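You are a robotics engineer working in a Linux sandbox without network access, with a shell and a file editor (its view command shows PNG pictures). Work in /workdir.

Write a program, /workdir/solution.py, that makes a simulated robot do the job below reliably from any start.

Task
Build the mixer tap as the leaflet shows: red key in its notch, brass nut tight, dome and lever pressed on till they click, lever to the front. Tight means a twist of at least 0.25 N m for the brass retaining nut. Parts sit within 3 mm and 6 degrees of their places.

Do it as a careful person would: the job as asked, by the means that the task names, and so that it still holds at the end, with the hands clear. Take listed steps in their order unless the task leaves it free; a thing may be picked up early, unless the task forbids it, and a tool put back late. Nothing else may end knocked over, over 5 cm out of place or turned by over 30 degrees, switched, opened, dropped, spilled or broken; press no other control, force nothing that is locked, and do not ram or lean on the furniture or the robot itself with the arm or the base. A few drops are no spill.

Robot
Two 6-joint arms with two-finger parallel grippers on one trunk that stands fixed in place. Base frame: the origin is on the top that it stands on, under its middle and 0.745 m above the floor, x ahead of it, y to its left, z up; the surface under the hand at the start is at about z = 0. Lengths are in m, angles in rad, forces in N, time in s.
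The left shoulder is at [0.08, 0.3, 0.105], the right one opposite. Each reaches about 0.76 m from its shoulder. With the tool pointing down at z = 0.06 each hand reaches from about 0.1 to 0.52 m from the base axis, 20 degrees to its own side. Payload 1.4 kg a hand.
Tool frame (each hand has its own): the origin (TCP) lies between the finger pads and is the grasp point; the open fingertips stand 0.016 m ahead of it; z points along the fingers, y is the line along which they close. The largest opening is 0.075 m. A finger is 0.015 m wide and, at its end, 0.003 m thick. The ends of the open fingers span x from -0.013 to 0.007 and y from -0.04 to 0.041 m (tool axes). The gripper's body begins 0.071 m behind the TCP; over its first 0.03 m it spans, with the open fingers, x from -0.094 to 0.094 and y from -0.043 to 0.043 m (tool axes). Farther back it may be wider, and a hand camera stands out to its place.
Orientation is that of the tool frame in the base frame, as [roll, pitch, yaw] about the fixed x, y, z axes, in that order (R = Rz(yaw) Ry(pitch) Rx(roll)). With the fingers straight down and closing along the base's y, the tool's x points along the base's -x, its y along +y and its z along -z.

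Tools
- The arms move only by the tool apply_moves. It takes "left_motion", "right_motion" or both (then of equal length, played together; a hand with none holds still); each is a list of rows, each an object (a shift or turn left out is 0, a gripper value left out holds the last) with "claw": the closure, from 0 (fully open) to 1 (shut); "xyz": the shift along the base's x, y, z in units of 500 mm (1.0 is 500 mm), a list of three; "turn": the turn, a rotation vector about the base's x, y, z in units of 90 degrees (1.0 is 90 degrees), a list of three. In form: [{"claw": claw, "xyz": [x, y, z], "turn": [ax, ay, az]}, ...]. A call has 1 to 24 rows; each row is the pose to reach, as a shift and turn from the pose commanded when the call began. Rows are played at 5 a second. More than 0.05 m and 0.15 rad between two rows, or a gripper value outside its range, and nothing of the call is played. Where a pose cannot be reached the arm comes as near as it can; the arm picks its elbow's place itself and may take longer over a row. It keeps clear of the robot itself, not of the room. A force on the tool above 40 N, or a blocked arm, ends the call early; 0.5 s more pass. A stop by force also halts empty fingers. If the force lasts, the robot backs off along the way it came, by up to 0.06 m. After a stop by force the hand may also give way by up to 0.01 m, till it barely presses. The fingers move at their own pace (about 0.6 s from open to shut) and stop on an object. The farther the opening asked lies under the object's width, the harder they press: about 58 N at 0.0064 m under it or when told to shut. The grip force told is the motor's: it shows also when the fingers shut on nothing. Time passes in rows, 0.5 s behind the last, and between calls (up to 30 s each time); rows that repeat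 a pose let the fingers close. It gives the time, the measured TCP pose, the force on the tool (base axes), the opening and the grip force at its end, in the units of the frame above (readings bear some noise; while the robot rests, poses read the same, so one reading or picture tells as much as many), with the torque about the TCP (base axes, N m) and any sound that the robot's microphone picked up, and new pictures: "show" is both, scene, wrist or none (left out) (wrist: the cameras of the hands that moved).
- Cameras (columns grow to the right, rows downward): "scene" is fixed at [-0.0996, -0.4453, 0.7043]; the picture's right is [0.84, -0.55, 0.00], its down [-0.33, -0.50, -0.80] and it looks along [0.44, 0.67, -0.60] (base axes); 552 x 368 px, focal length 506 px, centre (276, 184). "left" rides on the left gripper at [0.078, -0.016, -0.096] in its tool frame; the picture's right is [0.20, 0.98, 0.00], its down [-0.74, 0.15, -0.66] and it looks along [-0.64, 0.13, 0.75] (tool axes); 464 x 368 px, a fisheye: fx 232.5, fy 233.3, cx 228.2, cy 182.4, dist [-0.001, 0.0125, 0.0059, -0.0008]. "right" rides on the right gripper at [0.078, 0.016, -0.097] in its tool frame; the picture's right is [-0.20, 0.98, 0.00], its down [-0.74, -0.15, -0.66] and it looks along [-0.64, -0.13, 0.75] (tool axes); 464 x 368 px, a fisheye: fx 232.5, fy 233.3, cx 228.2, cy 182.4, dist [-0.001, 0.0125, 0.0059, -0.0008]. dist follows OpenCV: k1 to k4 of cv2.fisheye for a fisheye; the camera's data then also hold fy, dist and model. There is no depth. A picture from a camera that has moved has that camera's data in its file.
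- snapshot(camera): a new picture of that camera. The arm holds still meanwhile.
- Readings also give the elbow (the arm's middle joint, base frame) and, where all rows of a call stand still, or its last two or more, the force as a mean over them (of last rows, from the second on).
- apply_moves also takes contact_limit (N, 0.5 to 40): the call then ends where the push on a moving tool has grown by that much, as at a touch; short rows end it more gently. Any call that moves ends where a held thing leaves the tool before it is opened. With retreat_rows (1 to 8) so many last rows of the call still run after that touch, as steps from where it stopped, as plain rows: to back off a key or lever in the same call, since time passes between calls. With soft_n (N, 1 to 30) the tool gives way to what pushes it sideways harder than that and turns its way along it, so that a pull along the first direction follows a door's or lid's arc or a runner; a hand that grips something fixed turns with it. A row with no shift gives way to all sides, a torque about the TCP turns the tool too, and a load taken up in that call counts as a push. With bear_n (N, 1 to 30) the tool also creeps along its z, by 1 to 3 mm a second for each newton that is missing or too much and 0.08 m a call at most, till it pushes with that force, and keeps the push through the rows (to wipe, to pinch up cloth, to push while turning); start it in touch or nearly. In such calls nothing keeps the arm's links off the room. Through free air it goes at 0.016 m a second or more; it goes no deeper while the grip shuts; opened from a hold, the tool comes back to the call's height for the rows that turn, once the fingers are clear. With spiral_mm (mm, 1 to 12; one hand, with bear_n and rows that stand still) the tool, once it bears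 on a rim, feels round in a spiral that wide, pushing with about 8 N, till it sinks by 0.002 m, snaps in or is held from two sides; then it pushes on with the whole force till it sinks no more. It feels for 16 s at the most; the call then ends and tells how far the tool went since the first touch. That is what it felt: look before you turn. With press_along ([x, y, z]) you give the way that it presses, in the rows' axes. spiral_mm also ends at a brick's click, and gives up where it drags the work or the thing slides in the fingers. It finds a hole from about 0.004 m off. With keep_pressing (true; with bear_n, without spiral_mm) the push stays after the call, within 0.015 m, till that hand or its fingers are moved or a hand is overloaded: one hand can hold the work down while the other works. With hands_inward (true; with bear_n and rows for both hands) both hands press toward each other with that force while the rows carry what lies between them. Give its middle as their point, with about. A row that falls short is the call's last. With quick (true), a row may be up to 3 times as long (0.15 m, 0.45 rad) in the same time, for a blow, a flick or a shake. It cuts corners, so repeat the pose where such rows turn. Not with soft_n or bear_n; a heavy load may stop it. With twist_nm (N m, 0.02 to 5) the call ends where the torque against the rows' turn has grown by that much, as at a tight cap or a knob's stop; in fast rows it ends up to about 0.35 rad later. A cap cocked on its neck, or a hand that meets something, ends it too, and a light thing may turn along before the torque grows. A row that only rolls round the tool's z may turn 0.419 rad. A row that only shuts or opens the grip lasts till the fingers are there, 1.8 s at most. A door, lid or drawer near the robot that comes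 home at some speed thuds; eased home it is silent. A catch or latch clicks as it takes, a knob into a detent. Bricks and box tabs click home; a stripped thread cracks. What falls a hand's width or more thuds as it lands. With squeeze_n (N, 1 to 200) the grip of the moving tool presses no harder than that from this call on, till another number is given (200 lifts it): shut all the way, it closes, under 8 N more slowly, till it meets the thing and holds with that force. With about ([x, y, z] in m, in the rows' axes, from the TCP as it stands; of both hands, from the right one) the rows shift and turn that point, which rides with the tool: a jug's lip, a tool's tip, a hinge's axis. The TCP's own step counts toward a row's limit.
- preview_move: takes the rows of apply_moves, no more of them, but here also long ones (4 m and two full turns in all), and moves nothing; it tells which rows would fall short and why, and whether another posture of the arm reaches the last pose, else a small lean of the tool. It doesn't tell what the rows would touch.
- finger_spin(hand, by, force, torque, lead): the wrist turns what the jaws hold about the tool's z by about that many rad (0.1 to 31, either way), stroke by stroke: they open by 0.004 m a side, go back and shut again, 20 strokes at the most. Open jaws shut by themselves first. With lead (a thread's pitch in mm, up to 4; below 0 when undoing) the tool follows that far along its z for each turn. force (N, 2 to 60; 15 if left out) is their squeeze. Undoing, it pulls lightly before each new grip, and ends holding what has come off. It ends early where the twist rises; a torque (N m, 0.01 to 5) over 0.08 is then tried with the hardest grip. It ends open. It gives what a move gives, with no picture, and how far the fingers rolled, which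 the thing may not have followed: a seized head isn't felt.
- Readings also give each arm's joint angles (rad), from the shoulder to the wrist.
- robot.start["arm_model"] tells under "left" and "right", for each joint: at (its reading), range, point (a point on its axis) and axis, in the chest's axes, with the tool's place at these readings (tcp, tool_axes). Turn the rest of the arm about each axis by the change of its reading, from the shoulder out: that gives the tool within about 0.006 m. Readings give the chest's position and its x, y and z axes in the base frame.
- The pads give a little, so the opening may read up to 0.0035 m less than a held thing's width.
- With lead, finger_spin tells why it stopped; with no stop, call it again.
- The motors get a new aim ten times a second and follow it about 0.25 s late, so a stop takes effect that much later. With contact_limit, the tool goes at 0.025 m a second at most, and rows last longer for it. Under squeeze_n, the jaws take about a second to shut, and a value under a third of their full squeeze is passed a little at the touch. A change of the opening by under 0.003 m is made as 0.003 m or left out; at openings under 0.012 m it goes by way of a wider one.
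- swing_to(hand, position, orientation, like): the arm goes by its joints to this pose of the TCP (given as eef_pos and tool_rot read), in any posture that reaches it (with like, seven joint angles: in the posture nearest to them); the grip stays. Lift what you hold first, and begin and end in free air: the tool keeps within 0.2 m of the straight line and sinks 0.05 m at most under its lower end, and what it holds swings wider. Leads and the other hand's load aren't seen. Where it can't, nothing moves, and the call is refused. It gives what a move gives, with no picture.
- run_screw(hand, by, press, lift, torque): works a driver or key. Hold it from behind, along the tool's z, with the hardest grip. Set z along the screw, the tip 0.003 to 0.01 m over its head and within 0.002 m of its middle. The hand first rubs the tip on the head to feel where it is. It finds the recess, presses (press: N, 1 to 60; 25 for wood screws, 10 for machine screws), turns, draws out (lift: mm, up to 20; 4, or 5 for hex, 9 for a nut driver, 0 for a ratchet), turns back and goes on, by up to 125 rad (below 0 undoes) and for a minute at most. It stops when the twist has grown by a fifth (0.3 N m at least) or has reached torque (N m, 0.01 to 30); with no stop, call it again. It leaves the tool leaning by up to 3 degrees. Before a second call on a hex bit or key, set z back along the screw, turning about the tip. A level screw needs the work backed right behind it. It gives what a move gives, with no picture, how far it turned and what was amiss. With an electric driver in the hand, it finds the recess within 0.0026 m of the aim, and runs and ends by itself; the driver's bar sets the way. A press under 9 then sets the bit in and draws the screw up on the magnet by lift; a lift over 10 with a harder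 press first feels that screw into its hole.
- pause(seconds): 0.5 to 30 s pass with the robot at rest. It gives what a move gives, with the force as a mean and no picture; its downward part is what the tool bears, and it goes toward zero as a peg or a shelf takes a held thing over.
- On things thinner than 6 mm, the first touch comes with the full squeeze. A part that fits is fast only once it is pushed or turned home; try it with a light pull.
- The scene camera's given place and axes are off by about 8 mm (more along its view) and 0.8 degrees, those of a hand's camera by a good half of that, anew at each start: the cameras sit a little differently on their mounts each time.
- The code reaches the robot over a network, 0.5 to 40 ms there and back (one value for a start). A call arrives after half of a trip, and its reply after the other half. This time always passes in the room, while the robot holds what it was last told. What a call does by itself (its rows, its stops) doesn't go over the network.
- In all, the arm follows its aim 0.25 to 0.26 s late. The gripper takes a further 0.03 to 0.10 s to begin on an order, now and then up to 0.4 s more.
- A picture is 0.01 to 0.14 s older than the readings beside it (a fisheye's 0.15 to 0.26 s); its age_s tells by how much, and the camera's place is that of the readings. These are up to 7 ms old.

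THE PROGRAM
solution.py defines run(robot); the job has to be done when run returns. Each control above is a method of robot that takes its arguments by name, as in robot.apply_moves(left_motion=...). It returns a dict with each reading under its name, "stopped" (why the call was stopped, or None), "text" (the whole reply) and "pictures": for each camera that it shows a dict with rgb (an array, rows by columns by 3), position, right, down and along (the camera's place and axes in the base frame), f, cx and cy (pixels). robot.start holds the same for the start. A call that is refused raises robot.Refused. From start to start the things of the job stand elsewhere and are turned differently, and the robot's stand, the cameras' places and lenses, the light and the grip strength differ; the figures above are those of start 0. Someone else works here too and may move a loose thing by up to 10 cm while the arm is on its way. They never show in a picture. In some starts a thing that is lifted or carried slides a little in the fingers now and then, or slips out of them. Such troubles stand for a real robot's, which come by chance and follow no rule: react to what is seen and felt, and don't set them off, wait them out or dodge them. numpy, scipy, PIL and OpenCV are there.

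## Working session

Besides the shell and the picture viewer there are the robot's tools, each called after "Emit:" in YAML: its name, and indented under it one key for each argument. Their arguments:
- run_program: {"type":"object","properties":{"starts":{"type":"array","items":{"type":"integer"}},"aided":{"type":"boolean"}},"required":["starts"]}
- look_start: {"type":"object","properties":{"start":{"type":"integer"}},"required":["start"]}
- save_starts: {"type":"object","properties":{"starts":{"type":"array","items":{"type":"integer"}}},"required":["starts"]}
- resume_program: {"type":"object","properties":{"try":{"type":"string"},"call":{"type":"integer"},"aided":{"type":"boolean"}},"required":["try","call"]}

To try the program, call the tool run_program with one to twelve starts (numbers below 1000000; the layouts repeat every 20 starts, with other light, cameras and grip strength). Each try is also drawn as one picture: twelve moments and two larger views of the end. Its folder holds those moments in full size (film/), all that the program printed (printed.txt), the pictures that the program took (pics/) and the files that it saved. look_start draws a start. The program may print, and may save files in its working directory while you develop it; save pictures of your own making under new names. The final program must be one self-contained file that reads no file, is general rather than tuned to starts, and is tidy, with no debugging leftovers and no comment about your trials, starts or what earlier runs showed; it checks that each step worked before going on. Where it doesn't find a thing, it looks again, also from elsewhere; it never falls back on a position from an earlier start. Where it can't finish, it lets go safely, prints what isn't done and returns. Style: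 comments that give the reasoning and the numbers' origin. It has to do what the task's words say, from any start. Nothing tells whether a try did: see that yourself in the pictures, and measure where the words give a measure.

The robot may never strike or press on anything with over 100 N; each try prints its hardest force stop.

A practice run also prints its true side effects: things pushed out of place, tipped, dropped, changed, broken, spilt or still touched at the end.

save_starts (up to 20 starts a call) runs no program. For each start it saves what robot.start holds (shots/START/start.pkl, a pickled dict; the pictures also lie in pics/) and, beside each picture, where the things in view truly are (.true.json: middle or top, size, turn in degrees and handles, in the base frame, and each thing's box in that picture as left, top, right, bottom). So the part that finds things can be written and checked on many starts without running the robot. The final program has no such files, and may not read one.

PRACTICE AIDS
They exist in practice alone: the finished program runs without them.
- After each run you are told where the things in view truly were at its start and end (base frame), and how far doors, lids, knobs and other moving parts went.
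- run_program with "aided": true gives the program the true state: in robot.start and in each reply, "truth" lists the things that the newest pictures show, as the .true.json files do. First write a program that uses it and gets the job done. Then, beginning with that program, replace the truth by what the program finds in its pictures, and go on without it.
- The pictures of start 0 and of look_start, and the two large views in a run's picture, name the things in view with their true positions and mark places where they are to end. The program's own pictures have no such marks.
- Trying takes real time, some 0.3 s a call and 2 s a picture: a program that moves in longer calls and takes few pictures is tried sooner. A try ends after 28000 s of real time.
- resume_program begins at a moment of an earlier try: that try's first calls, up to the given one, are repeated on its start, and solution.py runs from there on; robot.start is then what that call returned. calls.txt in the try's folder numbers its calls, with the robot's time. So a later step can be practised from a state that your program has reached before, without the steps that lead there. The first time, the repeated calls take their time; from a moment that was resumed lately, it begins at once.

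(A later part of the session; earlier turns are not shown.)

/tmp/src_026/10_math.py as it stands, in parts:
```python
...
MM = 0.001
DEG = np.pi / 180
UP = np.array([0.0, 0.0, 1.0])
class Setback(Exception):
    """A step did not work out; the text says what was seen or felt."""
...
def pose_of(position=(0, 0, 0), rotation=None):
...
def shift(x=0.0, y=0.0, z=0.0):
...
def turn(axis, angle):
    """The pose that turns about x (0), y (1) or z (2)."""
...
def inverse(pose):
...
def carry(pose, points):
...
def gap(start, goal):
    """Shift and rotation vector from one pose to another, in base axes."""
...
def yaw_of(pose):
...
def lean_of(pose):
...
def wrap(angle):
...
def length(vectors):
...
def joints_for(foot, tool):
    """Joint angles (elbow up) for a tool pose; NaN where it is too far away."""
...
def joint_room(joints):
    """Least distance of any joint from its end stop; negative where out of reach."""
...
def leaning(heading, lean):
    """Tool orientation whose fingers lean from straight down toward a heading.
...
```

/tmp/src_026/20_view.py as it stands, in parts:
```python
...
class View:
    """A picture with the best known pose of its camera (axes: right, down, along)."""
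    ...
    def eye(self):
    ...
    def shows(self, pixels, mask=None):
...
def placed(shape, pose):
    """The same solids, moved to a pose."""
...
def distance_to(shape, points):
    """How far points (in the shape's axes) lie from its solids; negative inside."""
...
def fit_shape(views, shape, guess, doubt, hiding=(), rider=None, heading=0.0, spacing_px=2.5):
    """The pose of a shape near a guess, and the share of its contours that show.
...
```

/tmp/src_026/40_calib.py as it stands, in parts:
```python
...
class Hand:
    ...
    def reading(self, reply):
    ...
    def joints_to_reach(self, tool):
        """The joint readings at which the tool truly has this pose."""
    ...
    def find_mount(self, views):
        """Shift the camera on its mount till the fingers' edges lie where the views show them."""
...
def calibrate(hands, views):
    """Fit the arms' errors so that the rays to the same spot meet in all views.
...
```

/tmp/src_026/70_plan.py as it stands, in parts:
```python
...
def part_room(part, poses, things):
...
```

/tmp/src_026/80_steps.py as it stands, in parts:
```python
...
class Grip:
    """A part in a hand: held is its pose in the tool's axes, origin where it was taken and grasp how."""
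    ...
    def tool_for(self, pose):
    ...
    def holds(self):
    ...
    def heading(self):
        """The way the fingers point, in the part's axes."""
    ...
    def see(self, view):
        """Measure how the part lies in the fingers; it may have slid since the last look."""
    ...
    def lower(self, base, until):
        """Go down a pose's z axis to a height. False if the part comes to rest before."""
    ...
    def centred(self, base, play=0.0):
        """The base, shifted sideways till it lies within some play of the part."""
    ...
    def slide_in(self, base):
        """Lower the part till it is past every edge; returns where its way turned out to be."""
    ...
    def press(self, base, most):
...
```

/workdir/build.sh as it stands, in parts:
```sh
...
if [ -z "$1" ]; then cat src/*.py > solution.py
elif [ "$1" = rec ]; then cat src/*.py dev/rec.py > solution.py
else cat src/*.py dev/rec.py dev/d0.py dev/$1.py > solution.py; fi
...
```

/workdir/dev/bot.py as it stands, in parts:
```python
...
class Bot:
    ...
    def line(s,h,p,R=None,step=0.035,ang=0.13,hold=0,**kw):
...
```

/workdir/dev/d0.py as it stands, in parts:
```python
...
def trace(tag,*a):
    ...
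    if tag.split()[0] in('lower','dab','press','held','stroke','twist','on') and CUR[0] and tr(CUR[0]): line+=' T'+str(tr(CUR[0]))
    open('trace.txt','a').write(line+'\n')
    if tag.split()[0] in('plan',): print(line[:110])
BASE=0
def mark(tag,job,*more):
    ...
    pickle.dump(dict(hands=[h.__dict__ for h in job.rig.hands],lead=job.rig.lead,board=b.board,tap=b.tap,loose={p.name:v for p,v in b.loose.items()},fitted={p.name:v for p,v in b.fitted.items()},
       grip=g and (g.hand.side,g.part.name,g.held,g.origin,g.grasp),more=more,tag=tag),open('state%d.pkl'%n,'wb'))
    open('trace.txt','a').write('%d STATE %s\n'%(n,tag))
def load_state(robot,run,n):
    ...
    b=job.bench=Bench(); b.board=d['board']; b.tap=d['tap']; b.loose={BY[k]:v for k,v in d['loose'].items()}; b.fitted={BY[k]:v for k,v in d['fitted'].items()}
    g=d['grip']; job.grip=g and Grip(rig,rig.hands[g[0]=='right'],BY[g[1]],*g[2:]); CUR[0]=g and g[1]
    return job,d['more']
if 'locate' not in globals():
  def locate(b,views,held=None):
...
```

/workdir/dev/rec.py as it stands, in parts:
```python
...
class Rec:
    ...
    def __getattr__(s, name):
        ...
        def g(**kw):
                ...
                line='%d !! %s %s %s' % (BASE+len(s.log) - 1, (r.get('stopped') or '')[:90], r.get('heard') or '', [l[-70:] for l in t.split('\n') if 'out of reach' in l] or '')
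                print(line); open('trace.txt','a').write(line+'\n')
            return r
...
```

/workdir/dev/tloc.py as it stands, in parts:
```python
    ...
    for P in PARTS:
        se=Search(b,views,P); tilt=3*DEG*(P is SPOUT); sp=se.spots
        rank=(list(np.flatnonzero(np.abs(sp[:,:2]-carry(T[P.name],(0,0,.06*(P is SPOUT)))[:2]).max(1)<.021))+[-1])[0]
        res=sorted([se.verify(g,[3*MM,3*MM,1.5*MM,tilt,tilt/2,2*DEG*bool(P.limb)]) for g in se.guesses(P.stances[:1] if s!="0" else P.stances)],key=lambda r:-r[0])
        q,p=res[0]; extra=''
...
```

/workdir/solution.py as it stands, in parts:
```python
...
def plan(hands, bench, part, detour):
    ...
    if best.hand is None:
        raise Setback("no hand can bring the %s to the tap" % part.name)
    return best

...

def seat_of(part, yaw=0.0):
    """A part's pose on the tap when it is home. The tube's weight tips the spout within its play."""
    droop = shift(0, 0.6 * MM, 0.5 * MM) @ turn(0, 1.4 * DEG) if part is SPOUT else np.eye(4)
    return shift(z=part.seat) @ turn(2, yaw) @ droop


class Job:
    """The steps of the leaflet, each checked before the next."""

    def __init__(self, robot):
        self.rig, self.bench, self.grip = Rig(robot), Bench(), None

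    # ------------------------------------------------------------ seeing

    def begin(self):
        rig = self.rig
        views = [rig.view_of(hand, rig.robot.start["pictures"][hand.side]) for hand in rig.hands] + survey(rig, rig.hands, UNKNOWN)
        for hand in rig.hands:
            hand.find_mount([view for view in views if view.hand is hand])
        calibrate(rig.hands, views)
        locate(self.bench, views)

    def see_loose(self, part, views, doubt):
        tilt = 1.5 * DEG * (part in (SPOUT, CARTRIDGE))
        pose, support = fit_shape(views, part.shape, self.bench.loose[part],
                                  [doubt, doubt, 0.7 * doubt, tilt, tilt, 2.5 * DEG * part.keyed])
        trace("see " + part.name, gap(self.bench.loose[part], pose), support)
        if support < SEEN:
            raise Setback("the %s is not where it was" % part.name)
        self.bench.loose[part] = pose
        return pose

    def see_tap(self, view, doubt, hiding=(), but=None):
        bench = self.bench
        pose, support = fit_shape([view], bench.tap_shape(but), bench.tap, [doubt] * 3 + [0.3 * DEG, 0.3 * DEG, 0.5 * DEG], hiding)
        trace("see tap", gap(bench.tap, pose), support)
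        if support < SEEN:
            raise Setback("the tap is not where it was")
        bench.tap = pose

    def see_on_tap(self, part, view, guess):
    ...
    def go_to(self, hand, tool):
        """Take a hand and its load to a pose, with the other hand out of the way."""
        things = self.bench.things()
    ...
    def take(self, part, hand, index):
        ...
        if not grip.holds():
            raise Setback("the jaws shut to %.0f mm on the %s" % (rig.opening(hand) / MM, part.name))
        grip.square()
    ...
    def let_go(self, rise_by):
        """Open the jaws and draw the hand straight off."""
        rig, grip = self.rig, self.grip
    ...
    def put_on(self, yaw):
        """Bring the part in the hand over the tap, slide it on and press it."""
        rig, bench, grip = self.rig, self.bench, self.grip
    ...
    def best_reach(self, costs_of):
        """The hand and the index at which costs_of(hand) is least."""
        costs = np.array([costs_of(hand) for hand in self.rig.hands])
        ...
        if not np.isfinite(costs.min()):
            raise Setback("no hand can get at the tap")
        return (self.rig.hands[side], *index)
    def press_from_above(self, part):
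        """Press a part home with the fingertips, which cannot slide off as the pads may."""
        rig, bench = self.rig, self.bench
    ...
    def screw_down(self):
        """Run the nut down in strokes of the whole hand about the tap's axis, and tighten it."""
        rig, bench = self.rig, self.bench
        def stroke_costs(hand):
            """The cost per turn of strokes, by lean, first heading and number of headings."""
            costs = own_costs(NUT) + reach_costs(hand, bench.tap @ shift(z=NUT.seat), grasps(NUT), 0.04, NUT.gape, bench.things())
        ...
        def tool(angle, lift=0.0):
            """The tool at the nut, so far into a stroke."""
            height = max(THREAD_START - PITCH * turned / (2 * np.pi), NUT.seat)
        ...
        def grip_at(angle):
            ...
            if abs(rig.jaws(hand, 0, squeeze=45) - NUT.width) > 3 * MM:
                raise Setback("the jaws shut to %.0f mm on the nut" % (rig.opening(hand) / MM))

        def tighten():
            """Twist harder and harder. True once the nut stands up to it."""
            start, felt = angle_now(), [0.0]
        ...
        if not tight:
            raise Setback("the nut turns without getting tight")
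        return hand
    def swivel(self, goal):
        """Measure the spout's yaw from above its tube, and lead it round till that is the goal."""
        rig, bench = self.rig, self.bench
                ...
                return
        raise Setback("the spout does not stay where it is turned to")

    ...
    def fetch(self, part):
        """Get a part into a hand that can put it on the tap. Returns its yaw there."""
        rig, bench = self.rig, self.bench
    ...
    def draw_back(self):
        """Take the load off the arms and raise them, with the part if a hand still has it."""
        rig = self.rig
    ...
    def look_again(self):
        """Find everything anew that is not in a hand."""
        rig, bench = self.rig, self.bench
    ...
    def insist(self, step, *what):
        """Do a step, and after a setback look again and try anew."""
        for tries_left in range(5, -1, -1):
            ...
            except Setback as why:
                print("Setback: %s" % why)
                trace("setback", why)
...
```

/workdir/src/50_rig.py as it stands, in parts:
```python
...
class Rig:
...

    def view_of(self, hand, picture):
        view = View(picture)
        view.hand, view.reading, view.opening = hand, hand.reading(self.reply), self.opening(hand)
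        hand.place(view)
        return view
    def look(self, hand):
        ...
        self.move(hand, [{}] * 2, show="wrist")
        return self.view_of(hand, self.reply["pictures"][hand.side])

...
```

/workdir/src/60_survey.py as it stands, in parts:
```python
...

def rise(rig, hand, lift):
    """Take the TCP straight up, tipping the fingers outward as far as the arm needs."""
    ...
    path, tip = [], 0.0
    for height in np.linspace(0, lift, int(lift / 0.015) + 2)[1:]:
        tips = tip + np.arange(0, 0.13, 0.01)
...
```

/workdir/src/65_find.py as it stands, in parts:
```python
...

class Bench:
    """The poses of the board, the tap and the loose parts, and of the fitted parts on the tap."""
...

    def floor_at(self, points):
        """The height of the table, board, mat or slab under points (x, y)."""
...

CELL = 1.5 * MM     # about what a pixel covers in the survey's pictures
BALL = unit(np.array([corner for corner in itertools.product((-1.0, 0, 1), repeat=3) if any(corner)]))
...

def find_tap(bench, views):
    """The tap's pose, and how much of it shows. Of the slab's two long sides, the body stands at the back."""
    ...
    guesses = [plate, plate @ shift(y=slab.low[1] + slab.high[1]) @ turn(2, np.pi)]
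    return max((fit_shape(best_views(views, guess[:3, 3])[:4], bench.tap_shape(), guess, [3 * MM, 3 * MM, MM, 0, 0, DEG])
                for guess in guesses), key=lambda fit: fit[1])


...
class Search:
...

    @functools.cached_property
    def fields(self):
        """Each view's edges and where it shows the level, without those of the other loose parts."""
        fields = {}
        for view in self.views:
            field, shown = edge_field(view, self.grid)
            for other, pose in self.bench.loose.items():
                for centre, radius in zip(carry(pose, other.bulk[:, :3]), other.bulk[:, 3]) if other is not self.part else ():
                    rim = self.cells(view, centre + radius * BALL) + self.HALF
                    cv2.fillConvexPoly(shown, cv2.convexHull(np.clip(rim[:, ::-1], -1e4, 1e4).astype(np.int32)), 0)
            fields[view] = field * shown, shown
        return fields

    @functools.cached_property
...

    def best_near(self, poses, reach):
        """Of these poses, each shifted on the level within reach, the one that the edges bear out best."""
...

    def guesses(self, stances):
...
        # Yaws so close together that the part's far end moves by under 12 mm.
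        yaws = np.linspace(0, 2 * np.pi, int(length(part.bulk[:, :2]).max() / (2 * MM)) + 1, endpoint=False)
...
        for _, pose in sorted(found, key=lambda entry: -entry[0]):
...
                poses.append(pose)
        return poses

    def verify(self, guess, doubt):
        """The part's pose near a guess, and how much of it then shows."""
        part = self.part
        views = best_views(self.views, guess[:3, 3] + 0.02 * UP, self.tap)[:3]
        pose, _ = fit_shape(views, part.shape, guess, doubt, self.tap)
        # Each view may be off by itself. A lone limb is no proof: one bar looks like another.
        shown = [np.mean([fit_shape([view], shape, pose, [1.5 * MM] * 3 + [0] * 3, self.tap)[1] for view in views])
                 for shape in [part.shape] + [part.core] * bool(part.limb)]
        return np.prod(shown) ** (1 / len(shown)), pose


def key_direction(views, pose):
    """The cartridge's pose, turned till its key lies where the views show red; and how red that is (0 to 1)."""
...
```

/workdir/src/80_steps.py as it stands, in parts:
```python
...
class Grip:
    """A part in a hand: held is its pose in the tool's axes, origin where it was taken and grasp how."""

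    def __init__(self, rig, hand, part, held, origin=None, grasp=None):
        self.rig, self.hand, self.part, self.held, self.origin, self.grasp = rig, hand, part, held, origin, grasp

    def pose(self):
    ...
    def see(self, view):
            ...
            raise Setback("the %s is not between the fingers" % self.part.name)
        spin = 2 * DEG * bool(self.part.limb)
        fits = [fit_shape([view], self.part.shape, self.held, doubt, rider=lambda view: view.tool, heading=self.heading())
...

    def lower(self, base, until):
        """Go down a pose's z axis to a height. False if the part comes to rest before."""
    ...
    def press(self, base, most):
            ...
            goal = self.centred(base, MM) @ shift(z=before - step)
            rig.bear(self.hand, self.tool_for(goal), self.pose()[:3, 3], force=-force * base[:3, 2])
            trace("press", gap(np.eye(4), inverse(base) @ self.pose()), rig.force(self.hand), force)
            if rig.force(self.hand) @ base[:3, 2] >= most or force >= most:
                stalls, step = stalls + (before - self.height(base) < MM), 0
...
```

```bash
cd /workdir
python3 - <<'E'
s=open('/workdir/src/65_find.py').read()
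i=s.index('    def spots('); j=s.index('    def best_near')
s=s[:i]+'''    @functools.cached_property
    def spots(self):
        """The places on the floor within reach where most views show more edges than round about."""
        bench, grid, spots = self.bench, self.grid[::3, ::3], []
        maps = [np.ma.array(cv2.GaussianBlur(np.abs(field) ** 2, (0, 0), 6)[::3, ::3],
                            mask=(shown[::3, ::3] == 0) | (length(grid - view.eye) > 0.6)) for view, (field, shown) in self.fields.items()]
        busy = np.ma.median(np.ma.array(maps), 0).filled(0).astype(np.float32)
        busy -= 0.5 * cv2.GaussianBlur(busy, (0, 0), 10)
        busy[(length(np.abs(grid[..., :2]) - (0.06, 0.3)) > 0.55) | (grid[..., 0] < 0.1)] = -1
        busy[clearance([(ROOM, shift()), (LEAFLET, bench.board)], grid[..., None, :], 0.005) < 0] = -1
        for _ in range(170):
            spots.append(grid[np.unravel_index(busy.argmax(), busy.shape)][:2])
            busy[np.abs(grid[..., :2] - spots[-1]).max(-1) < 0.022] = -1
        return np.column_stack([spots, bench.floor_at(np.array(spots))])

'''+s[j:]
i=s.index('    def guesses('); j=s.index('    def verify')
s=s[:i]+'''    def guesses(self, stances):
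        """The likeliest poses of the part in these stances on the floor."""
        part, poses = self.part, []
        # Yaws so close together that the part's far end moves by under 12 mm.
        yaws = np.linspace(0, 2 * np.pi, int(length(part.bulk[:, :2]).max() / (2 * MM)) + 1, endpoint=False)
        found = [self.best_near(pose_of(spot) @ turn(2, yaws) @ stance, 15) for spot in self.spots for stance in stances]
        for _, pose in sorted(found, key=lambda entry: -entry[0]):
            new = all(length(gap(pose, other) * [1, 1, 1, 0.02, 0.02, 0.02 * part.keyed]) > 0.008 for other in poses)
            if len(poses) < 5 and new and part_room(part, pose, [(BODY, self.bench.tap)]) > -0.012:
                poses.append(pose)
        return poses

'''+s[j:]
open('/workdir/src/65_find.py','w').write(s)
s=open('/workdir/dev/tloc.py').read()
s=s.replace('sp=np.array(list(se.spots(60)))','sp=se.spots').replace('se.guesses(P.stances)','se.guesses(P.stances[:1] if s!="0" else P.stances)')
open('/workdir/dev/tloc.py','w').write(s)
E
export OMP_NUM_THREADS=1; timeout 570 python3 dev/tloc.py 0 1 2 3 5 6 7 8 9 026_start4 > /tmp/o1 2>&1 & timeout 570 python3 dev/tloc.py 10 11 12 13 14 15 16 17 18 19 > /tmp/o2 2>&1; wait; cat /tmp/o1 /tmp/o2
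```

```text
0 tap 0.50 | spo #12 0.38/0.19 d2 y0 | car #18 0.40/0.30 d0 y0 red 1.15 | nut #1 0.71/0.46 d2 | dom #4 0.48/0.28 d2 | lev #27 0.35/0.20 d0 y-1 57s
1 tap 0.53 | spo #15 0.47/0.17 d3 y-2 | car #35 0.55/0.28 d1 y0 red 1.53 | nut #0 0.73/0.43 d0 | dom #0 0.46/0.26 d2 | lev #27 0.52/0.27 d2 y0 41s
2 tap 0.47 | spo #1 0.61/0.23 d3 y0 | car #29 0.59/0.30 d2 y0 red 2.08 | nut #1 0.75/0.44 d1 | dom #1 0.49/0.26 d0 | lev #29 0.50/0.31 d1 y0 40s
3 tap 0.56 | spo #18 0.45/0.31 d2 y-1 | car #9 0.51/0.22 d1 y2 red 1.61 | nut #0 0.75/0.41 d1 | dom #0 0.48/0.28 d0 | lev #38 0.47/0.20 d1 y0 40s
5 tap 0.48 | spo #15 0.46/0.18 d3 y0 | car #21 0.52/0.22 d1 y-1 red 1.70 | nut #0 0.72/0.37 d4 | dom #0 0.44/0.27 d1 | lev #77 0.45/0.20 d2 y0 40s
6 tap 0.47 | spo #9 0.47/0.23 d1 y0 | car #17 0.57/0.26 d3 y-2 red 0.22 | nut #0 0.75/0.40 d3 | dom #1 0.47/0.24 d3 | lev #21 0.46/0.15 d2 y0 42s
7 tap 0.50 | spo #14 0.45/0.18 d1 y0 | car #33 0.51/0.26 d1 y-2 red 2.01 | nut #1 0.77/0.37 d1 | dom #6 0.58/0.26 d2 | lev #11 0.48/0.20 d2 y0 41s
8 tap 0.39 | spo #9 0.36/0.24 d2 y-1 | car #40 0.53/0.31 d1 y0 red 0.84 | nut #0 0.71/0.44 d0 | dom #0 0.47/0.26 d4 | lev #15 0.36/0.28 d0 y0 44s
9 tap 0.45 | spo #16 0.42/0.22 d2 y0 | car #55 0.58/0.32 d0 y15 red 0.04 | nut #0 0.74/0.38 d0 | dom #2 0.50/0.25 d2 | lev #21 0.53/0.21 d1 y0 49s
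026_start4 tap 0.59 | spo #6 0.46/0.21 d3 y-1 | car #29 0.57/0.34 d2 y0 red 1.27 | nut #0 0.76/0.47 d2 | dom #0 0.57/0.25 d2 | lev #13 0.50/0.18 d3 y0 45s
10 tap 0.56 | spo #2 0.41/0.21 d5 y0 | car #23 0.56/0.32 d1 y0 red 0.98 | nut #0 0.72/0.44 d2 | dom #1 0.53/0.27 d3 | lev #60 0.54/0.16 d0 y0 44s
11 tap 0.46 | spo #24 0.49/0.22 d2 y0 | car #41 0.39/0.20 d2 y0 red 0.09 | nut #0 0.70/0.30 d2 | dom #1 0.40/0.26 d4 | lev #48 0.48/0.21 d1 y0 41s
12 tap 0.48 | spo #35 0.43/0.18 d1 y-1 | car #54 0.54/0.19 d2 y0 red 0.41 | nut #0 0.75/0.42 d1 | dom #0 0.47/0.25 d1 | lev #32 0.44/0.24 d1 y0 40s
13 tap 0.56 | spo #2 0.57/0.18 d2 y0 | car #60 0.56/0.28 d2 y0 red 0.53 | nut #7 0.73/0.43 d1 | dom #8 0.55/0.28 d0 | lev #15 0.49/0.30 d1 y0 40s
14 tap 0.50 | spo #4 0.47/0.26 d3 y0 | car #29 0.52/0.25 d0 y0 red 0.44 | nut #1 0.74/0.37 d0 | dom #1 0.52/0.18 d0 | lev #45 0.46/0.15 d1 y0 41s
15 tap 0.51 | spo #10 0.49/0.23 d4 y0 | car #60 0.54/0.31 d1 y0 red 1.21 | nut #1 0.64/0.38 d1 | dom #5 0.55/0.22 d1 | lev #8 0.52/0.18 d1 y0 40s
16 tap 0.46 | spo #21 0.39/0.21 d4 y0 | car #47 0.52/0.24 d1 y2 red 0.81 | nut #0 0.75/0.43 d1 | dom #2 0.48/0.24 d1 | lev #10 0.49/0.24 d1 y0 41s
17 tap 0.50 | spo #6 0.45/0.19 d2 y0 | car #55 0.46/0.27 d2 y-4 red 1.72 | nut #0 0.77/0.41 d2 | dom #0 0.50/0.28 d3 | lev #37 0.46/0.14 d3 y0 43s
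18 tap 0.52 | spo #1 0.51/0.22 d3 y-1 | car #35 0.55/0.26 d2 y0 red 1.75 | nut #3 0.80/0.40 d2 | dom #3 0.46/0.25 d2 | lev #25 0.51/0.20 d2 y0 48s
19 tap 0.45 | spo #16 0.41/0.13 d7 y0 | car #32 0.40/0.29 d6 y10 red 1.52 | nut #4 0.78/0.38 d3 | dom #6 0.62/0.23 d3 | lev #18 0.50/0.29 d4 y0 46s
```

```bash
cd /workdir && python3 - <<'E'
s=open('/workdir/src/65_find.py').read()
i=s.index('class Bench:'); j=s.index('    def floor_at')
s=s[:i]+'''def seat_of(part, yaw=0.0):
    """A part's pose on the tap when it is home. The tube's weight tips the spout within its play."""
    droop = shift(0, 0.6 * MM, 0.5 * MM) @ turn(0, 1.4 * DEG) if part is SPOUT else np.eye(4)
    return shift(z=part.seat) @ turn(2, yaw) @ droop


class Bench:
    """The poses of the board, the tap and the loose parts, and of the fitted parts on the tap."""

    def __init__(self):
        self.board = self.tap = None
        self.loose, self.fitted = {}, {}

    def tap_shape(self, but=None):
        return SLAB + BODY + [solid for part, seat in self.fitted.items() if part is not but for solid in placed(part.shape, seat)]

    def fixtures(self):
        return [(ROOM, np.eye(4)), (KIT, self.board)]

    def others(self, but):
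        return [(part.shape, pose) for part, pose in self.loose.items() if part is not but]

    def things(self, but=None):
        return self.fixtures() + [(self.tap_shape(but), self.tap)] + self.others(but)

    def with_spout(self, yaw):
        """The bench as it will be with the spout on the tap at this yaw."""
        later = copy.copy(self)
        later.fitted = {**self.fitted, SPOUT: seat_of(SPOUT, yaw)}
        return later

    def over_tap(self, pose):
        """Whether a pose is near the tap's axis, so that a part there is on the tap or above it."""
        return length((inverse(self.tap) @ pose)[:2, 3]) < 0.025

    def note(self, part, pose):
        """File a part's measured pose. It counts as loose unless it is square on the tap and far enough down."""
        self.loose.pop(part, None)
        self.fitted.pop(part, None)
        own = inverse(self.tap) @ pose
        square = self.over_tap(pose) and lean_of(own) < 6 * DEG and (part not in (CARTRIDGE, LEVER) or abs(yaw_of(own)) < 8 * DEG)
        # Spout and cartridge go home in one push; the others are screwed or pressed on from where they land.
        if square and part in (SPOUT, CARTRIDGE) and own[2, 3] < part.seat + 3.5 * MM:
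            self.fitted[part] = seat_of(part, yaw_of(own) * (part is SPOUT))
        elif square and part not in (SPOUT, CARTRIDGE) and own[2, 3] < part.snug + 2 * MM:
            self.fitted[part] = shift(z=max(own[2, 3], part.seat))
        else:
            self.loose[part] = pose

'''+s[j:]
s=s.replace('''    def verify(self, guess, doubt):
        """The part's pose near a guess, and how much of it then shows."""
        part = self.part
        views = best_views(self.views, guess[:3, 3] + 0.02 * UP, self.tap)[:3]
        pose, _ = fit_shape(views, part.shape, guess, doubt, self.tap)
''','''    def verify(self, guess, tilt=0.0):
        """How much of the part shows in the pose that fits best near a guess, and that pose."""
        part = self.part
        views = best_views(self.views, guess[:3, 3] + 0.02 * UP, self.tap)[:3]
        tilt = max(tilt, 3 * DEG * (part is SPOUT or lean_of(guess) > 2 * DEG))
        doubt = [3 * MM, 3 * MM, (3 if tilt else 1.5) * MM, tilt, tilt, 2 * DEG * bool(part.limb)]
        pose, _ = fit_shape(views, part.shape, guess, doubt, self.tap)
''')
s=s.replace('''def key_direction(''','''    def findings(self, last):
        """Lists of what verify gives: where the part was last, then in the places that are less and less likely."""
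        bench, part = self.bench, self.part
        if last is not None:
            yield [self.verify(last)]
        if last is not None and bench.over_tap(last):
            spin = turn(2, yaw_of(inverse(bench.tap) @ last))
            yield [self.verify(bench.tap @ shift(z=height) @ spin, tilt) for tilt in (DEG, 6 * DEG)
                   for height in np.arange(part.seat, part.entry + 7 * MM, 7 * MM)]
        for stance in part.stances:
            yield [self.verify(guess) for guess in self.guesses(stance)]

    def best(self, last):
        """How much of the part shows where it most likely is, and its pose there."""
        best = (0.0, last)
        for found in self.findings(last):
            best = max(found + [best], key=lambda entry: entry[0])
            if best[0] > PLAIN:
                break
        return best


def key_direction(''').replace('''1 / len(shown)), pose


    def findings''','''1 / len(shown)), pose

    def findings''')
s=s.replace('''    def guesses(self, stances):
        """The likeliest poses of the part in these stances on the floor."""''','''    def guesses(self, stance):
        """The likeliest poses of the part in a stance on the floor."""''').replace(' for spot in self.spots for stance in stances]',' for spot in self.spots]')
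s=s.replace('''CELL = 1.5 * MM ''','''# Of a thing's contours about half show as edges, and under a quarter where it is not.
SEEN, PLAIN = 0.28, 0.39
CELL = 1.5 * MM ''')
open('/workdir/src/65_find.py','w').write(s)
E
cat > src/70_plan.py <<'E'


# ---------------------------------------------------------------- choosing grasps

PAD = np.array([3, 0, 9]) * MM      # tool axes; where the pads bear
PAD_OVER_TIP = 8.5 * MM             # over the fingers' lowest corner, at any lean that is used
COMPASS = np.arange(0, 360, 7.5) * DEG
HEADINGS, LEANS = (grid.ravel() for grid in np.meshgrid(COMPASS, np.arange(8, 45, 4) * DEG))
LIFT = 0.05         # the hand comes straight down on a loose part from this height
HOVER = 0.025       # and brings a part to this height over its entry
TUBE_GAPE = 0.055

Move = collections.namedtuple("Move", "cost hand grasp place")
NO_MOVE = Move(np.inf, None, None, None)


def fingers_at(height, heading, lean):
    """Tool poses with the pads on the z axis and the fingertips at a height."""
    return shift(z=height + PAD_OVER_TIP) @ leaning(heading, lean) @ shift(*-PAD)


def grasps(part):
    """Tool poses in the part's axes."""
    return fingers_at(part.tip, HEADINGS, LEANS)


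def load_of(part, held):
    """The balls that cover a part, for its pose in the tool's axes."""
    return np.column_stack([carry(held, part.bulk[:, :3]), part.bulk[:, 3]])


def tightness(room):
    return np.where(room > 2 * MM, (5 * MM / np.maximum(room, MM)) ** 3, np.inf)


def lean_costs():
    """At a lean of about 16 degrees the wrist is right over the work."""
    return ((LEANS - 16 * DEG) / (16 * DEG)) ** 2


@functools.lru_cache(None)
def own_costs(part):
    """The cost of each grasp wherever the part is."""
    costs = lean_costs()
    if part is CARTRIDGE:
        costs[np.abs(np.sin(2 * HEADINGS)) > 0.01] = np.inf
    if part.limb:
        for opening in (part.width, (part.width + part.gape) / 2, part.gape):
            balls = hand_balls(opening)
            tools = shift(z=np.linspace(0, LIFT, 6))[:, None] @ grasps(part)
            room = (distance_to(part.limb, carry(tools, balls[:, :3])) - balls[:, 3]).min((0, -1))
            costs += tightness(room) / 3
    return costs


def strain(hand, *tools):
    """How awkward it is to reach all of these tool poses; infinite out of reach."""
    joints = joints_for(hand.foot, inverse(hand.base) @ np.array(tools)) - hand.offsets
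    room = joint_room(joints).min(0)
    # The farther out the arm is stretched, the less is known of its sag.
    reach = length(tools[0][..., :2, 3] - hand.foot[:2])
    cost = (0.12 / np.maximum(room, 0.01)) ** 2 + (np.maximum(reach - 0.3, 0) / 0.15) ** 2 + (joints[0, ..., 4] / 0.6) ** 2
    return np.where(room > JOINT_MARGIN, cost, np.inf)


def reach_costs(hand, pose, tools, lift, opening, things):
    """The cost of coming down along a pose's z to tool poses that are given in its axes."""
    tools = pose @ shift(z=np.linspace(0, lift, 4))[:, None] @ tools
    costs = strain(hand, tools[0], tools[-1])
    within = np.isfinite(costs)
    if within.any():
        costs[within] += tightness(clearance(things, *arm_balls(hand, hand.joints_to_reach(tools[:, within]), opening)).min(0))
    return costs


def part_room(part, poses, things):
    return clearance(things, carry(poses, part.bulk[:, :3]), part.bulk[:, 3])


def lift_for(bench, part):
    """How far a loose part has to go up to be free: farther if it hangs on the tap."""
    pose = bench.loose[part]
    return max(LIFT, (bench.tap[2, 3] + part.entry + HOVER - pose[2, 3]) * bench.over_tap(pose))


def pick_costs(hands, bench, part):
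    """For each hand and grasp, the cost of taking a loose part."""
    return own_costs(part) + [reach_costs(hand, bench.loose[part], grasps(part), lift_for(bench, part), part.gape,
                                          bench.things(part)) for hand in hands]


def swivel_room(bench, start, ends):
    """The cost of what the tube comes near to as the spout swivels from one yaw to others."""
    ways = bench.tap @ shift(z=SPOUT.seat) @ turn(2, np.linspace(start, ends, 20))
    return tightness(part_room(SPOUT, ways, bench.fixtures()).min(0) / 4)


def fitting_costs(hand, bench, part, tools):
    """For grasps that go round the compass, the cost of putting the part on the tap, and the part's yaw there."""
    costs = reach_costs(hand, bench.tap @ shift(z=part.seat), tools, part.entry - part.seat + HOVER, part.gape, bench.things(part))
    yaws = wrap(COMPASS)
    # The spout can go on askew and be swivelled to the front then.
    extra = 1.5 + np.abs(yaws) + swivel_room(bench, 0, yaws) if part is SPOUT else np.full(len(yaws), np.inf if part.keyed else 0)
    extra[0] = 0
    table = np.array([np.roll(costs.reshape(-1, len(yaws)), -k, 1).ravel() + more for k, more in enumerate(extra)])
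    return table.min(0), yaws[table.argmin(0)]


@functools.lru_cache(None)
def tube_grasps():
    """Tool poses in the spout's axes that take its tube from above, and what each costs."""
    tools, costs = [], []
    along = np.abs(np.sin(HEADINGS)) > np.cos(16 * DEG)
    for out, roll in itertools.product((0.095, 0.125, 0.15), np.arange(-30, 31, 15) * DEG):
        tools.append(shift(0, -out, 0.0178 + 0.414 * out) @ turn(1, roll) @ fingers_at(-0.014, HEADINGS[along], LEANS[along]))
        costs.append(lean_costs()[along] + (np.cos(HEADINGS[along]) / 0.25) ** 2 + (roll / 0.35) ** 2 + (0.15 - out) / 0.04)
    return np.vstack(tools), np.concatenate(costs)


def swivel_costs(hand, bench, yaws):
    """For each grasp of the tube, the cost of leading it through these yaws."""
    tools, costs = tube_grasps()
    return costs + np.max([reach_costs(hand, bench.tap @ shift(z=SPOUT.seat) @ turn(2, yaw), tools, LIFT, TUBE_GAPE,
                                       bench.things(SPOUT)) for yaw in yaws], 0)


def spare_places(bench, part):
    """Poses on level ground, clear of all else, at which a part can wait."""
    spots = level_grid(np.array([0.31, 0, 0]), (5, 14), 0.03).reshape(-1, 3)
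    poses = (pose_of(spots)[:, None] @ turn(2, COMPASS[::4] if part.keyed else [0.0]) @ part.stances[0]).reshape(-1, 4, 4)
    under = carry(poses, part.bulk[:, :3])[:, :, None] + (part.bulk[:, 3, None, None] + 0.012) * BALL
    floors = bench.floor_at(under[..., :2]).reshape(len(poses), -1)
    poses = (shift(z=floors[:, 0]) @ poses)[np.ptp(floors, axis=1) == 0]
    standing = [(ROOM[1:], shift()), (RESTS + LEAFLET, bench.board), (bench.tap_shape(part)[1:], bench.tap)] + bench.others(part)
    return poses[part_room(part, poses, standing) > 0.015]


def best_few(hands, tools, costs):
    """For each hand that has any: its cheapest grasps and their costs."""
    picked = [(hand, np.argsort(own)[:min(40, np.isfinite(own).sum())], own) for hand, own in zip(hands, costs)]
    return [(hand, tools[some], own[some]) for hand, some, own in picked if len(some)]


def relay(hands, bench, part, carriers, limit=np.inf):
    """The best move of a part to a spare place from which it can go on to the tap, if one costs less than a limit.

    carriers lists hands with the grasps that they may bring it with, and their costs so far.
    """
    things, places = bench.things(part), spare_places(bench, part)
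    takers = best_few(hands, grasps(part), [own_costs(part) + fitting_costs(hand, bench, part, grasps(part))[0] for hand in hands])
    if not (carriers and takers):
        return NO_MOVE
    # Reach alone bounds a place's cost from below; clearance is checked for the best only.
    bounds = sum(np.min([(costs + strain(hand, places[:, None] @ tools)).min(1) for hand, tools, costs in leg], 0)
                 for leg in (carriers, takers))
    best = NO_MOVE
    for index in np.argsort(bounds)[:60]:
        if bounds[index] >= min(best.cost - 0.3, limit):
            break
        there, onward = ([costs + reach_costs(hand, places[index], tools, LIFT, part.gape, things) for hand, tools, costs in leg]
                         for leg in (carriers, takers))
        for (hand, tools, _), costs in zip(carriers, there):
            total = costs.min() + np.concatenate(onward).min()
            if total < min(best.cost, limit):
                best = Move(total, hand, tools[costs.argmin()], places[index])
    return best


def plan(hands, bench, part, detour):
    """The best next move of a loose part: onto the tap, or to a place on its way.

    A stop on the way lets the other hand take over, or the same hand take it
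    from another side. It costs detour more, for each pick is a risk.
    """
    tools, picks = grasps(part), pick_costs(hands, bench, part)
    costs = picks + [fitting_costs(hand, bench, part, tools)[0] for hand in hands]
    side, k = np.unravel_index(costs.argmin(), costs.shape)
    if costs.min() > detour + picks.min():
        move = relay(hands, bench, part, best_few(hands, tools, picks), costs.min() - detour)
        if move.hand is not None:
            return move
    if not np.isfinite(costs.min()):
        raise Setback("no hand can bring the %s to the tap" % part.name)
    return Move(costs.min(), hands[side], tools[k], None)
E
python3 - <<'E'
def sub(f,a,b):
    s=open('/workdir/src/'+f).read(); assert s.count(a)==1,(f,a); open('/workdir/src/'+f,'w').write(s.replace(a,b))
f='80_steps.py'
sub(f,'''    """A part in a hand: held is its pose in the tool's axes, origin where it was taken and grasp how."""

    def __init__(self, rig, hand, part, held, origin=None, grasp=None):
        self.rig, self.hand, self.part, self.held, self.origin, self.grasp = rig, hand, part, held, origin, grasp
''','''    """A part in a hand; held is its pose in the tool's axes."""

    def __init__(self, rig, hand, part, held):
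        self.rig, self.hand, self.part, self.held = rig, hand, part, held
        self.known = True       # whether the last look bore out that pose
''')
s=open('/workdir/src/'+f).read(); i=s.index('        spin = 2 * DEG * bool'); j=s.index('    def lower')
s=s[:i]+'''
        def fit(guess, slack):
            # The pads fix it across the jaws. It can slide between them, and pivot about the line through them.
            doubt = [slack * MM, 0.3 * MM, slack * MM, 0.3 * DEG, 1.3 * slack * DEG, (1 + slack) * DEG * bool(self.part.limb)]
            return fit_shape([view], self.part.shape, guess, doubt, rider=lambda view: view.tool, heading=self.heading())

        # A wider search must fit clearly better to be believed.
        held, support = fit(self.held, 1)
        for guesses, needed, enough in (([self.held], 0.04, 1), (self.slips(), 0.06, 0.5)):
            if support < enough:
                other = max((fit(guess, 3) for guess in guesses), key=lambda entry: entry[1])
                held, support = other if other[1] > support + needed else (held, support)
        trace("held", gap(self.held, held), support)
        self.known = support > PLAIN - 0.05
        if self.known:
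            self.held = held

    def slips(self):
        """Poses that the part may have slipped to: pivoted about the pads, and lower."""
        pivots = shift(*PAD) @ turn(1, np.arange(-32, 33, 8) * DEG) @ shift(*-PAD)
        return (pivots[:, None] @ self.held @ shift(z=[0, -7 * MM])).reshape(-1, 4, 4)

'''+s[j:]
open('/workdir/src/'+f,'w').write(s)
sub(f,'''            rig.bear(self.hand, self.tool_for(goal), self.pose()[:3, 3], force=-force * base[:3, 2])
            trace("press", gap(np.eye(4), inverse(base) @ self.pose()), rig.force(self.hand), force)
''','''            # At about 30 N the command is so far ahead that the robot takes the arm for blocked.
            free = rig.bear(self.hand, self.tool_for(goal), self.pose()[:3, 3], force=-force * base[:3, 2])
            trace("press", gap(np.eye(4), inverse(base) @ self.pose()), rig.force(self.hand), force)
            if not free:
                break
''')
E
cat > src/90_job.py <<'E'


# ---------------------------------------------------------------- the job

PITCH = 1.5 * MM    # of the nut's thread, which takes four turns
THREAD_START = -4 * MM
TIGHT = 0.55        # N m as read: the 0.25 asked for, the wrist's friction, and a margin
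SWIVELS = np.array([90, 50, 25]) * DEG
STRAIGHT = 1.2 * DEG    # at the spout's middle that is under 2 mm


class Job:
    """The steps of the leaflet, each checked before the next."""

    def __init__(self, robot):
        self.rig, self.bench, self.grip = Rig(robot), Bench(), None
        self.done = []          # the parts that are home and fast
        self.turned = 0.0       # how far the nut has gone along its thread

    # ------------------------------------------------------------ finding things

    def begin(self):
        """Look round, learn the arms' and cameras' errors from these pictures, and find everything."""
        rig = self.rig
        views = survey(rig, rig.hands, UNKNOWN)
        views += [rig.view_of(hand, rig.robot.start) for hand in rig.hands]
        for hand in rig.hands:
            hand.find_mount([view for view in views if view.hand is hand])
        calibrate(rig.hands, views)
        self.locate(views)

    def free_hands(self):
        return [hand for hand in self.rig.hands if self.grip is None or self.grip.hand is not hand]

    def look_at(self, point, views):
        """Add a picture of a point from a new side to the views. False if there is none to be had."""
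        things = UNKNOWN + ([] if self.bench.tap is None else self.bench.things())
        view = look_from_elsewhere(self.rig, self.free_hands(), point, views, things)
        views += [view] * (view is not None)
        return view is not None

    def locate(self, views):
        """Find the board, the tap and every part that is neither in a hand nor done with."""
        bench = self.bench
        parts = [part for part in PARTS if part not in self.done and (self.grip is None or self.grip.part is not part)]
        last = {part: bench.tap @ bench.fitted.pop(part) if part in bench.fitted else bench.loose.pop(part, None) for part in parts}
        try:
            self.locate_tap(views)
            # What is plainly still in its place comes first, so that nothing else is taken for it.
            unmoved = [part for part in parts if last[part] is not None and Search(bench, views, part).verify(last[part])[0] > PLAIN]
            for part in sorted(parts, key=lambda part: part not in unmoved):
                bench.note(part, self.find(part, views, last[part]))
        finally:
            bench.loose.update({part: pose for part, pose in last.items()
                                if pose is not None and part not in bench.loose and part not in bench.fitted})

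    def locate_tap(self, views):
        bench = self.bench
        if bench.tap is not None:
            pose, support = fit_tap(bench, views, bench.tap)
            if support > PLAIN:
                bench.tap = pose
                return
        for _ in range(4):
            pose, support = find_tap(bench, views)
            trace("tap", gap(np.eye(4), pose), support)
            if support > PLAIN or not self.look_at(pose[:3, 3] - 0.05 * UP, views):
                break
        if support < SEEN:
            raise Setback("the tap is nowhere to be seen")
        bench.board, bench.tap = find_plate(views, BOARD[0], BOARD_Z, np.arange(-10, 10.1, 0.5) * DEG), pose

    def find(self, part, views, last):
        """A part's pose. Where the views leave a doubt about it, or about the cartridge's key, more are taken."""
        for looks_left in range(4, -1, -1):
            support, pose = Search(self.bench, views, part).best(last)
            red = 1.0
            if part is CARTRIDGE and support > SEEN:
                red, pose = key_direction(views, pose)
            trace("find " + part.name, gap(np.eye(4), pose), support, red)
            # Without a lead, any place within reach is worth a look.
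            point = carry(pose, 0.025 * UP) if support > SEEN else self.rig.rng.uniform((0.2, -0.45, 0), (0.45, 0.45, 0))
            if support > PLAIN and red > 0.35 or not looks_left or not self.look_at(point, views):
                break
        if support < SEEN or red < 0.1:
            raise Setback("the %s cannot be made out" % part.name)
        return pose

    # ------------------------------------------------------------ measuring from close by

    def see_loose(self, part, views, doubt):
        tilt = 1.5 * DEG * (part in (SPOUT, CARTRIDGE) or lean_of(self.bench.loose[part]) > DEG)
        pose, support = fit_shape(views, part.shape, self.bench.loose[part],
                                  [doubt, doubt, 0.7 * doubt, tilt, tilt, 2.5 * DEG * part.keyed],
                                  [(self.bench.tap_shape(part), self.bench.tap)] * self.bench.over_tap(self.bench.loose[part]).item())
        trace("see " + part.name, gap(self.bench.loose[part], pose), support)
        if support < SEEN:
            raise Setback("the %s is not where it was" % part.name)
        self.bench.loose[part] = pose
        return pose

    def see_tap(self, view, doubt, hiding=(), but=None):
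        bench = self.bench
        pose, support = fit_shape([view], bench.tap_shape(but), bench.tap, [doubt] * 3 + [0.3 * DEG, 0.3 * DEG, 0.5 * DEG], hiding)
        trace("see tap", gap(bench.tap, pose), support)
        if support < PLAIN:
            raise Setback("the tap is not where it was")
        bench.tap = pose

    def inspect(self, part, hand):
        """Measure how a part sits on the tap, from a hand that is over it. Returns its pose there."""
        bench, view = self.bench, self.rig.look(hand)
        guess = bench.fitted[part]
        self.see_tap(view, 2 * MM, [(part.shape, bench.tap @ guess)], but=part)
        pose, support = fit_shape([view], part.shape, bench.tap @ guess,
                                  [0.5 * MM, 0.5 * MM, 3 * MM, 0.7 * DEG, 0.7 * DEG, 3 * DEG * part.keyed],
                                  [(bench.tap_shape(part), bench.tap)])
        trace("on tap " + part.name, gap(np.eye(4), inverse(bench.tap) @ pose), support)
        if support > SEEN:
            bench.note(part, pose)
        if support < SEEN or part not in bench.fitted:
            self.done = [other for other in self.done if other is not part]
            raise Setback("the %s does not sit as it should" % part.name)
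        return inverse(bench.tap) @ pose

    # ------------------------------------------------------------ carrying

    def go_to(self, hand, tool):
        """Take a hand and its load to a pose, with the other hand out of the way."""
        things = self.bench.things()
        retire(self.rig, self.rig.other(hand), things)
        load = None if self.grip is None else load_of(self.grip.part, self.grip.held)
        self.rig.travel(hand, hand.joints_to_reach(tool), things, load)

    def take(self, part, hand, grasp):
        rig, bench = self.rig, self.bench
        lift = lift_for(bench, part)
        rig.jaws(hand, part.gape)
        self.go_to(hand, bench.loose[part] @ shift(z=LIFT) @ grasp)
        views = []
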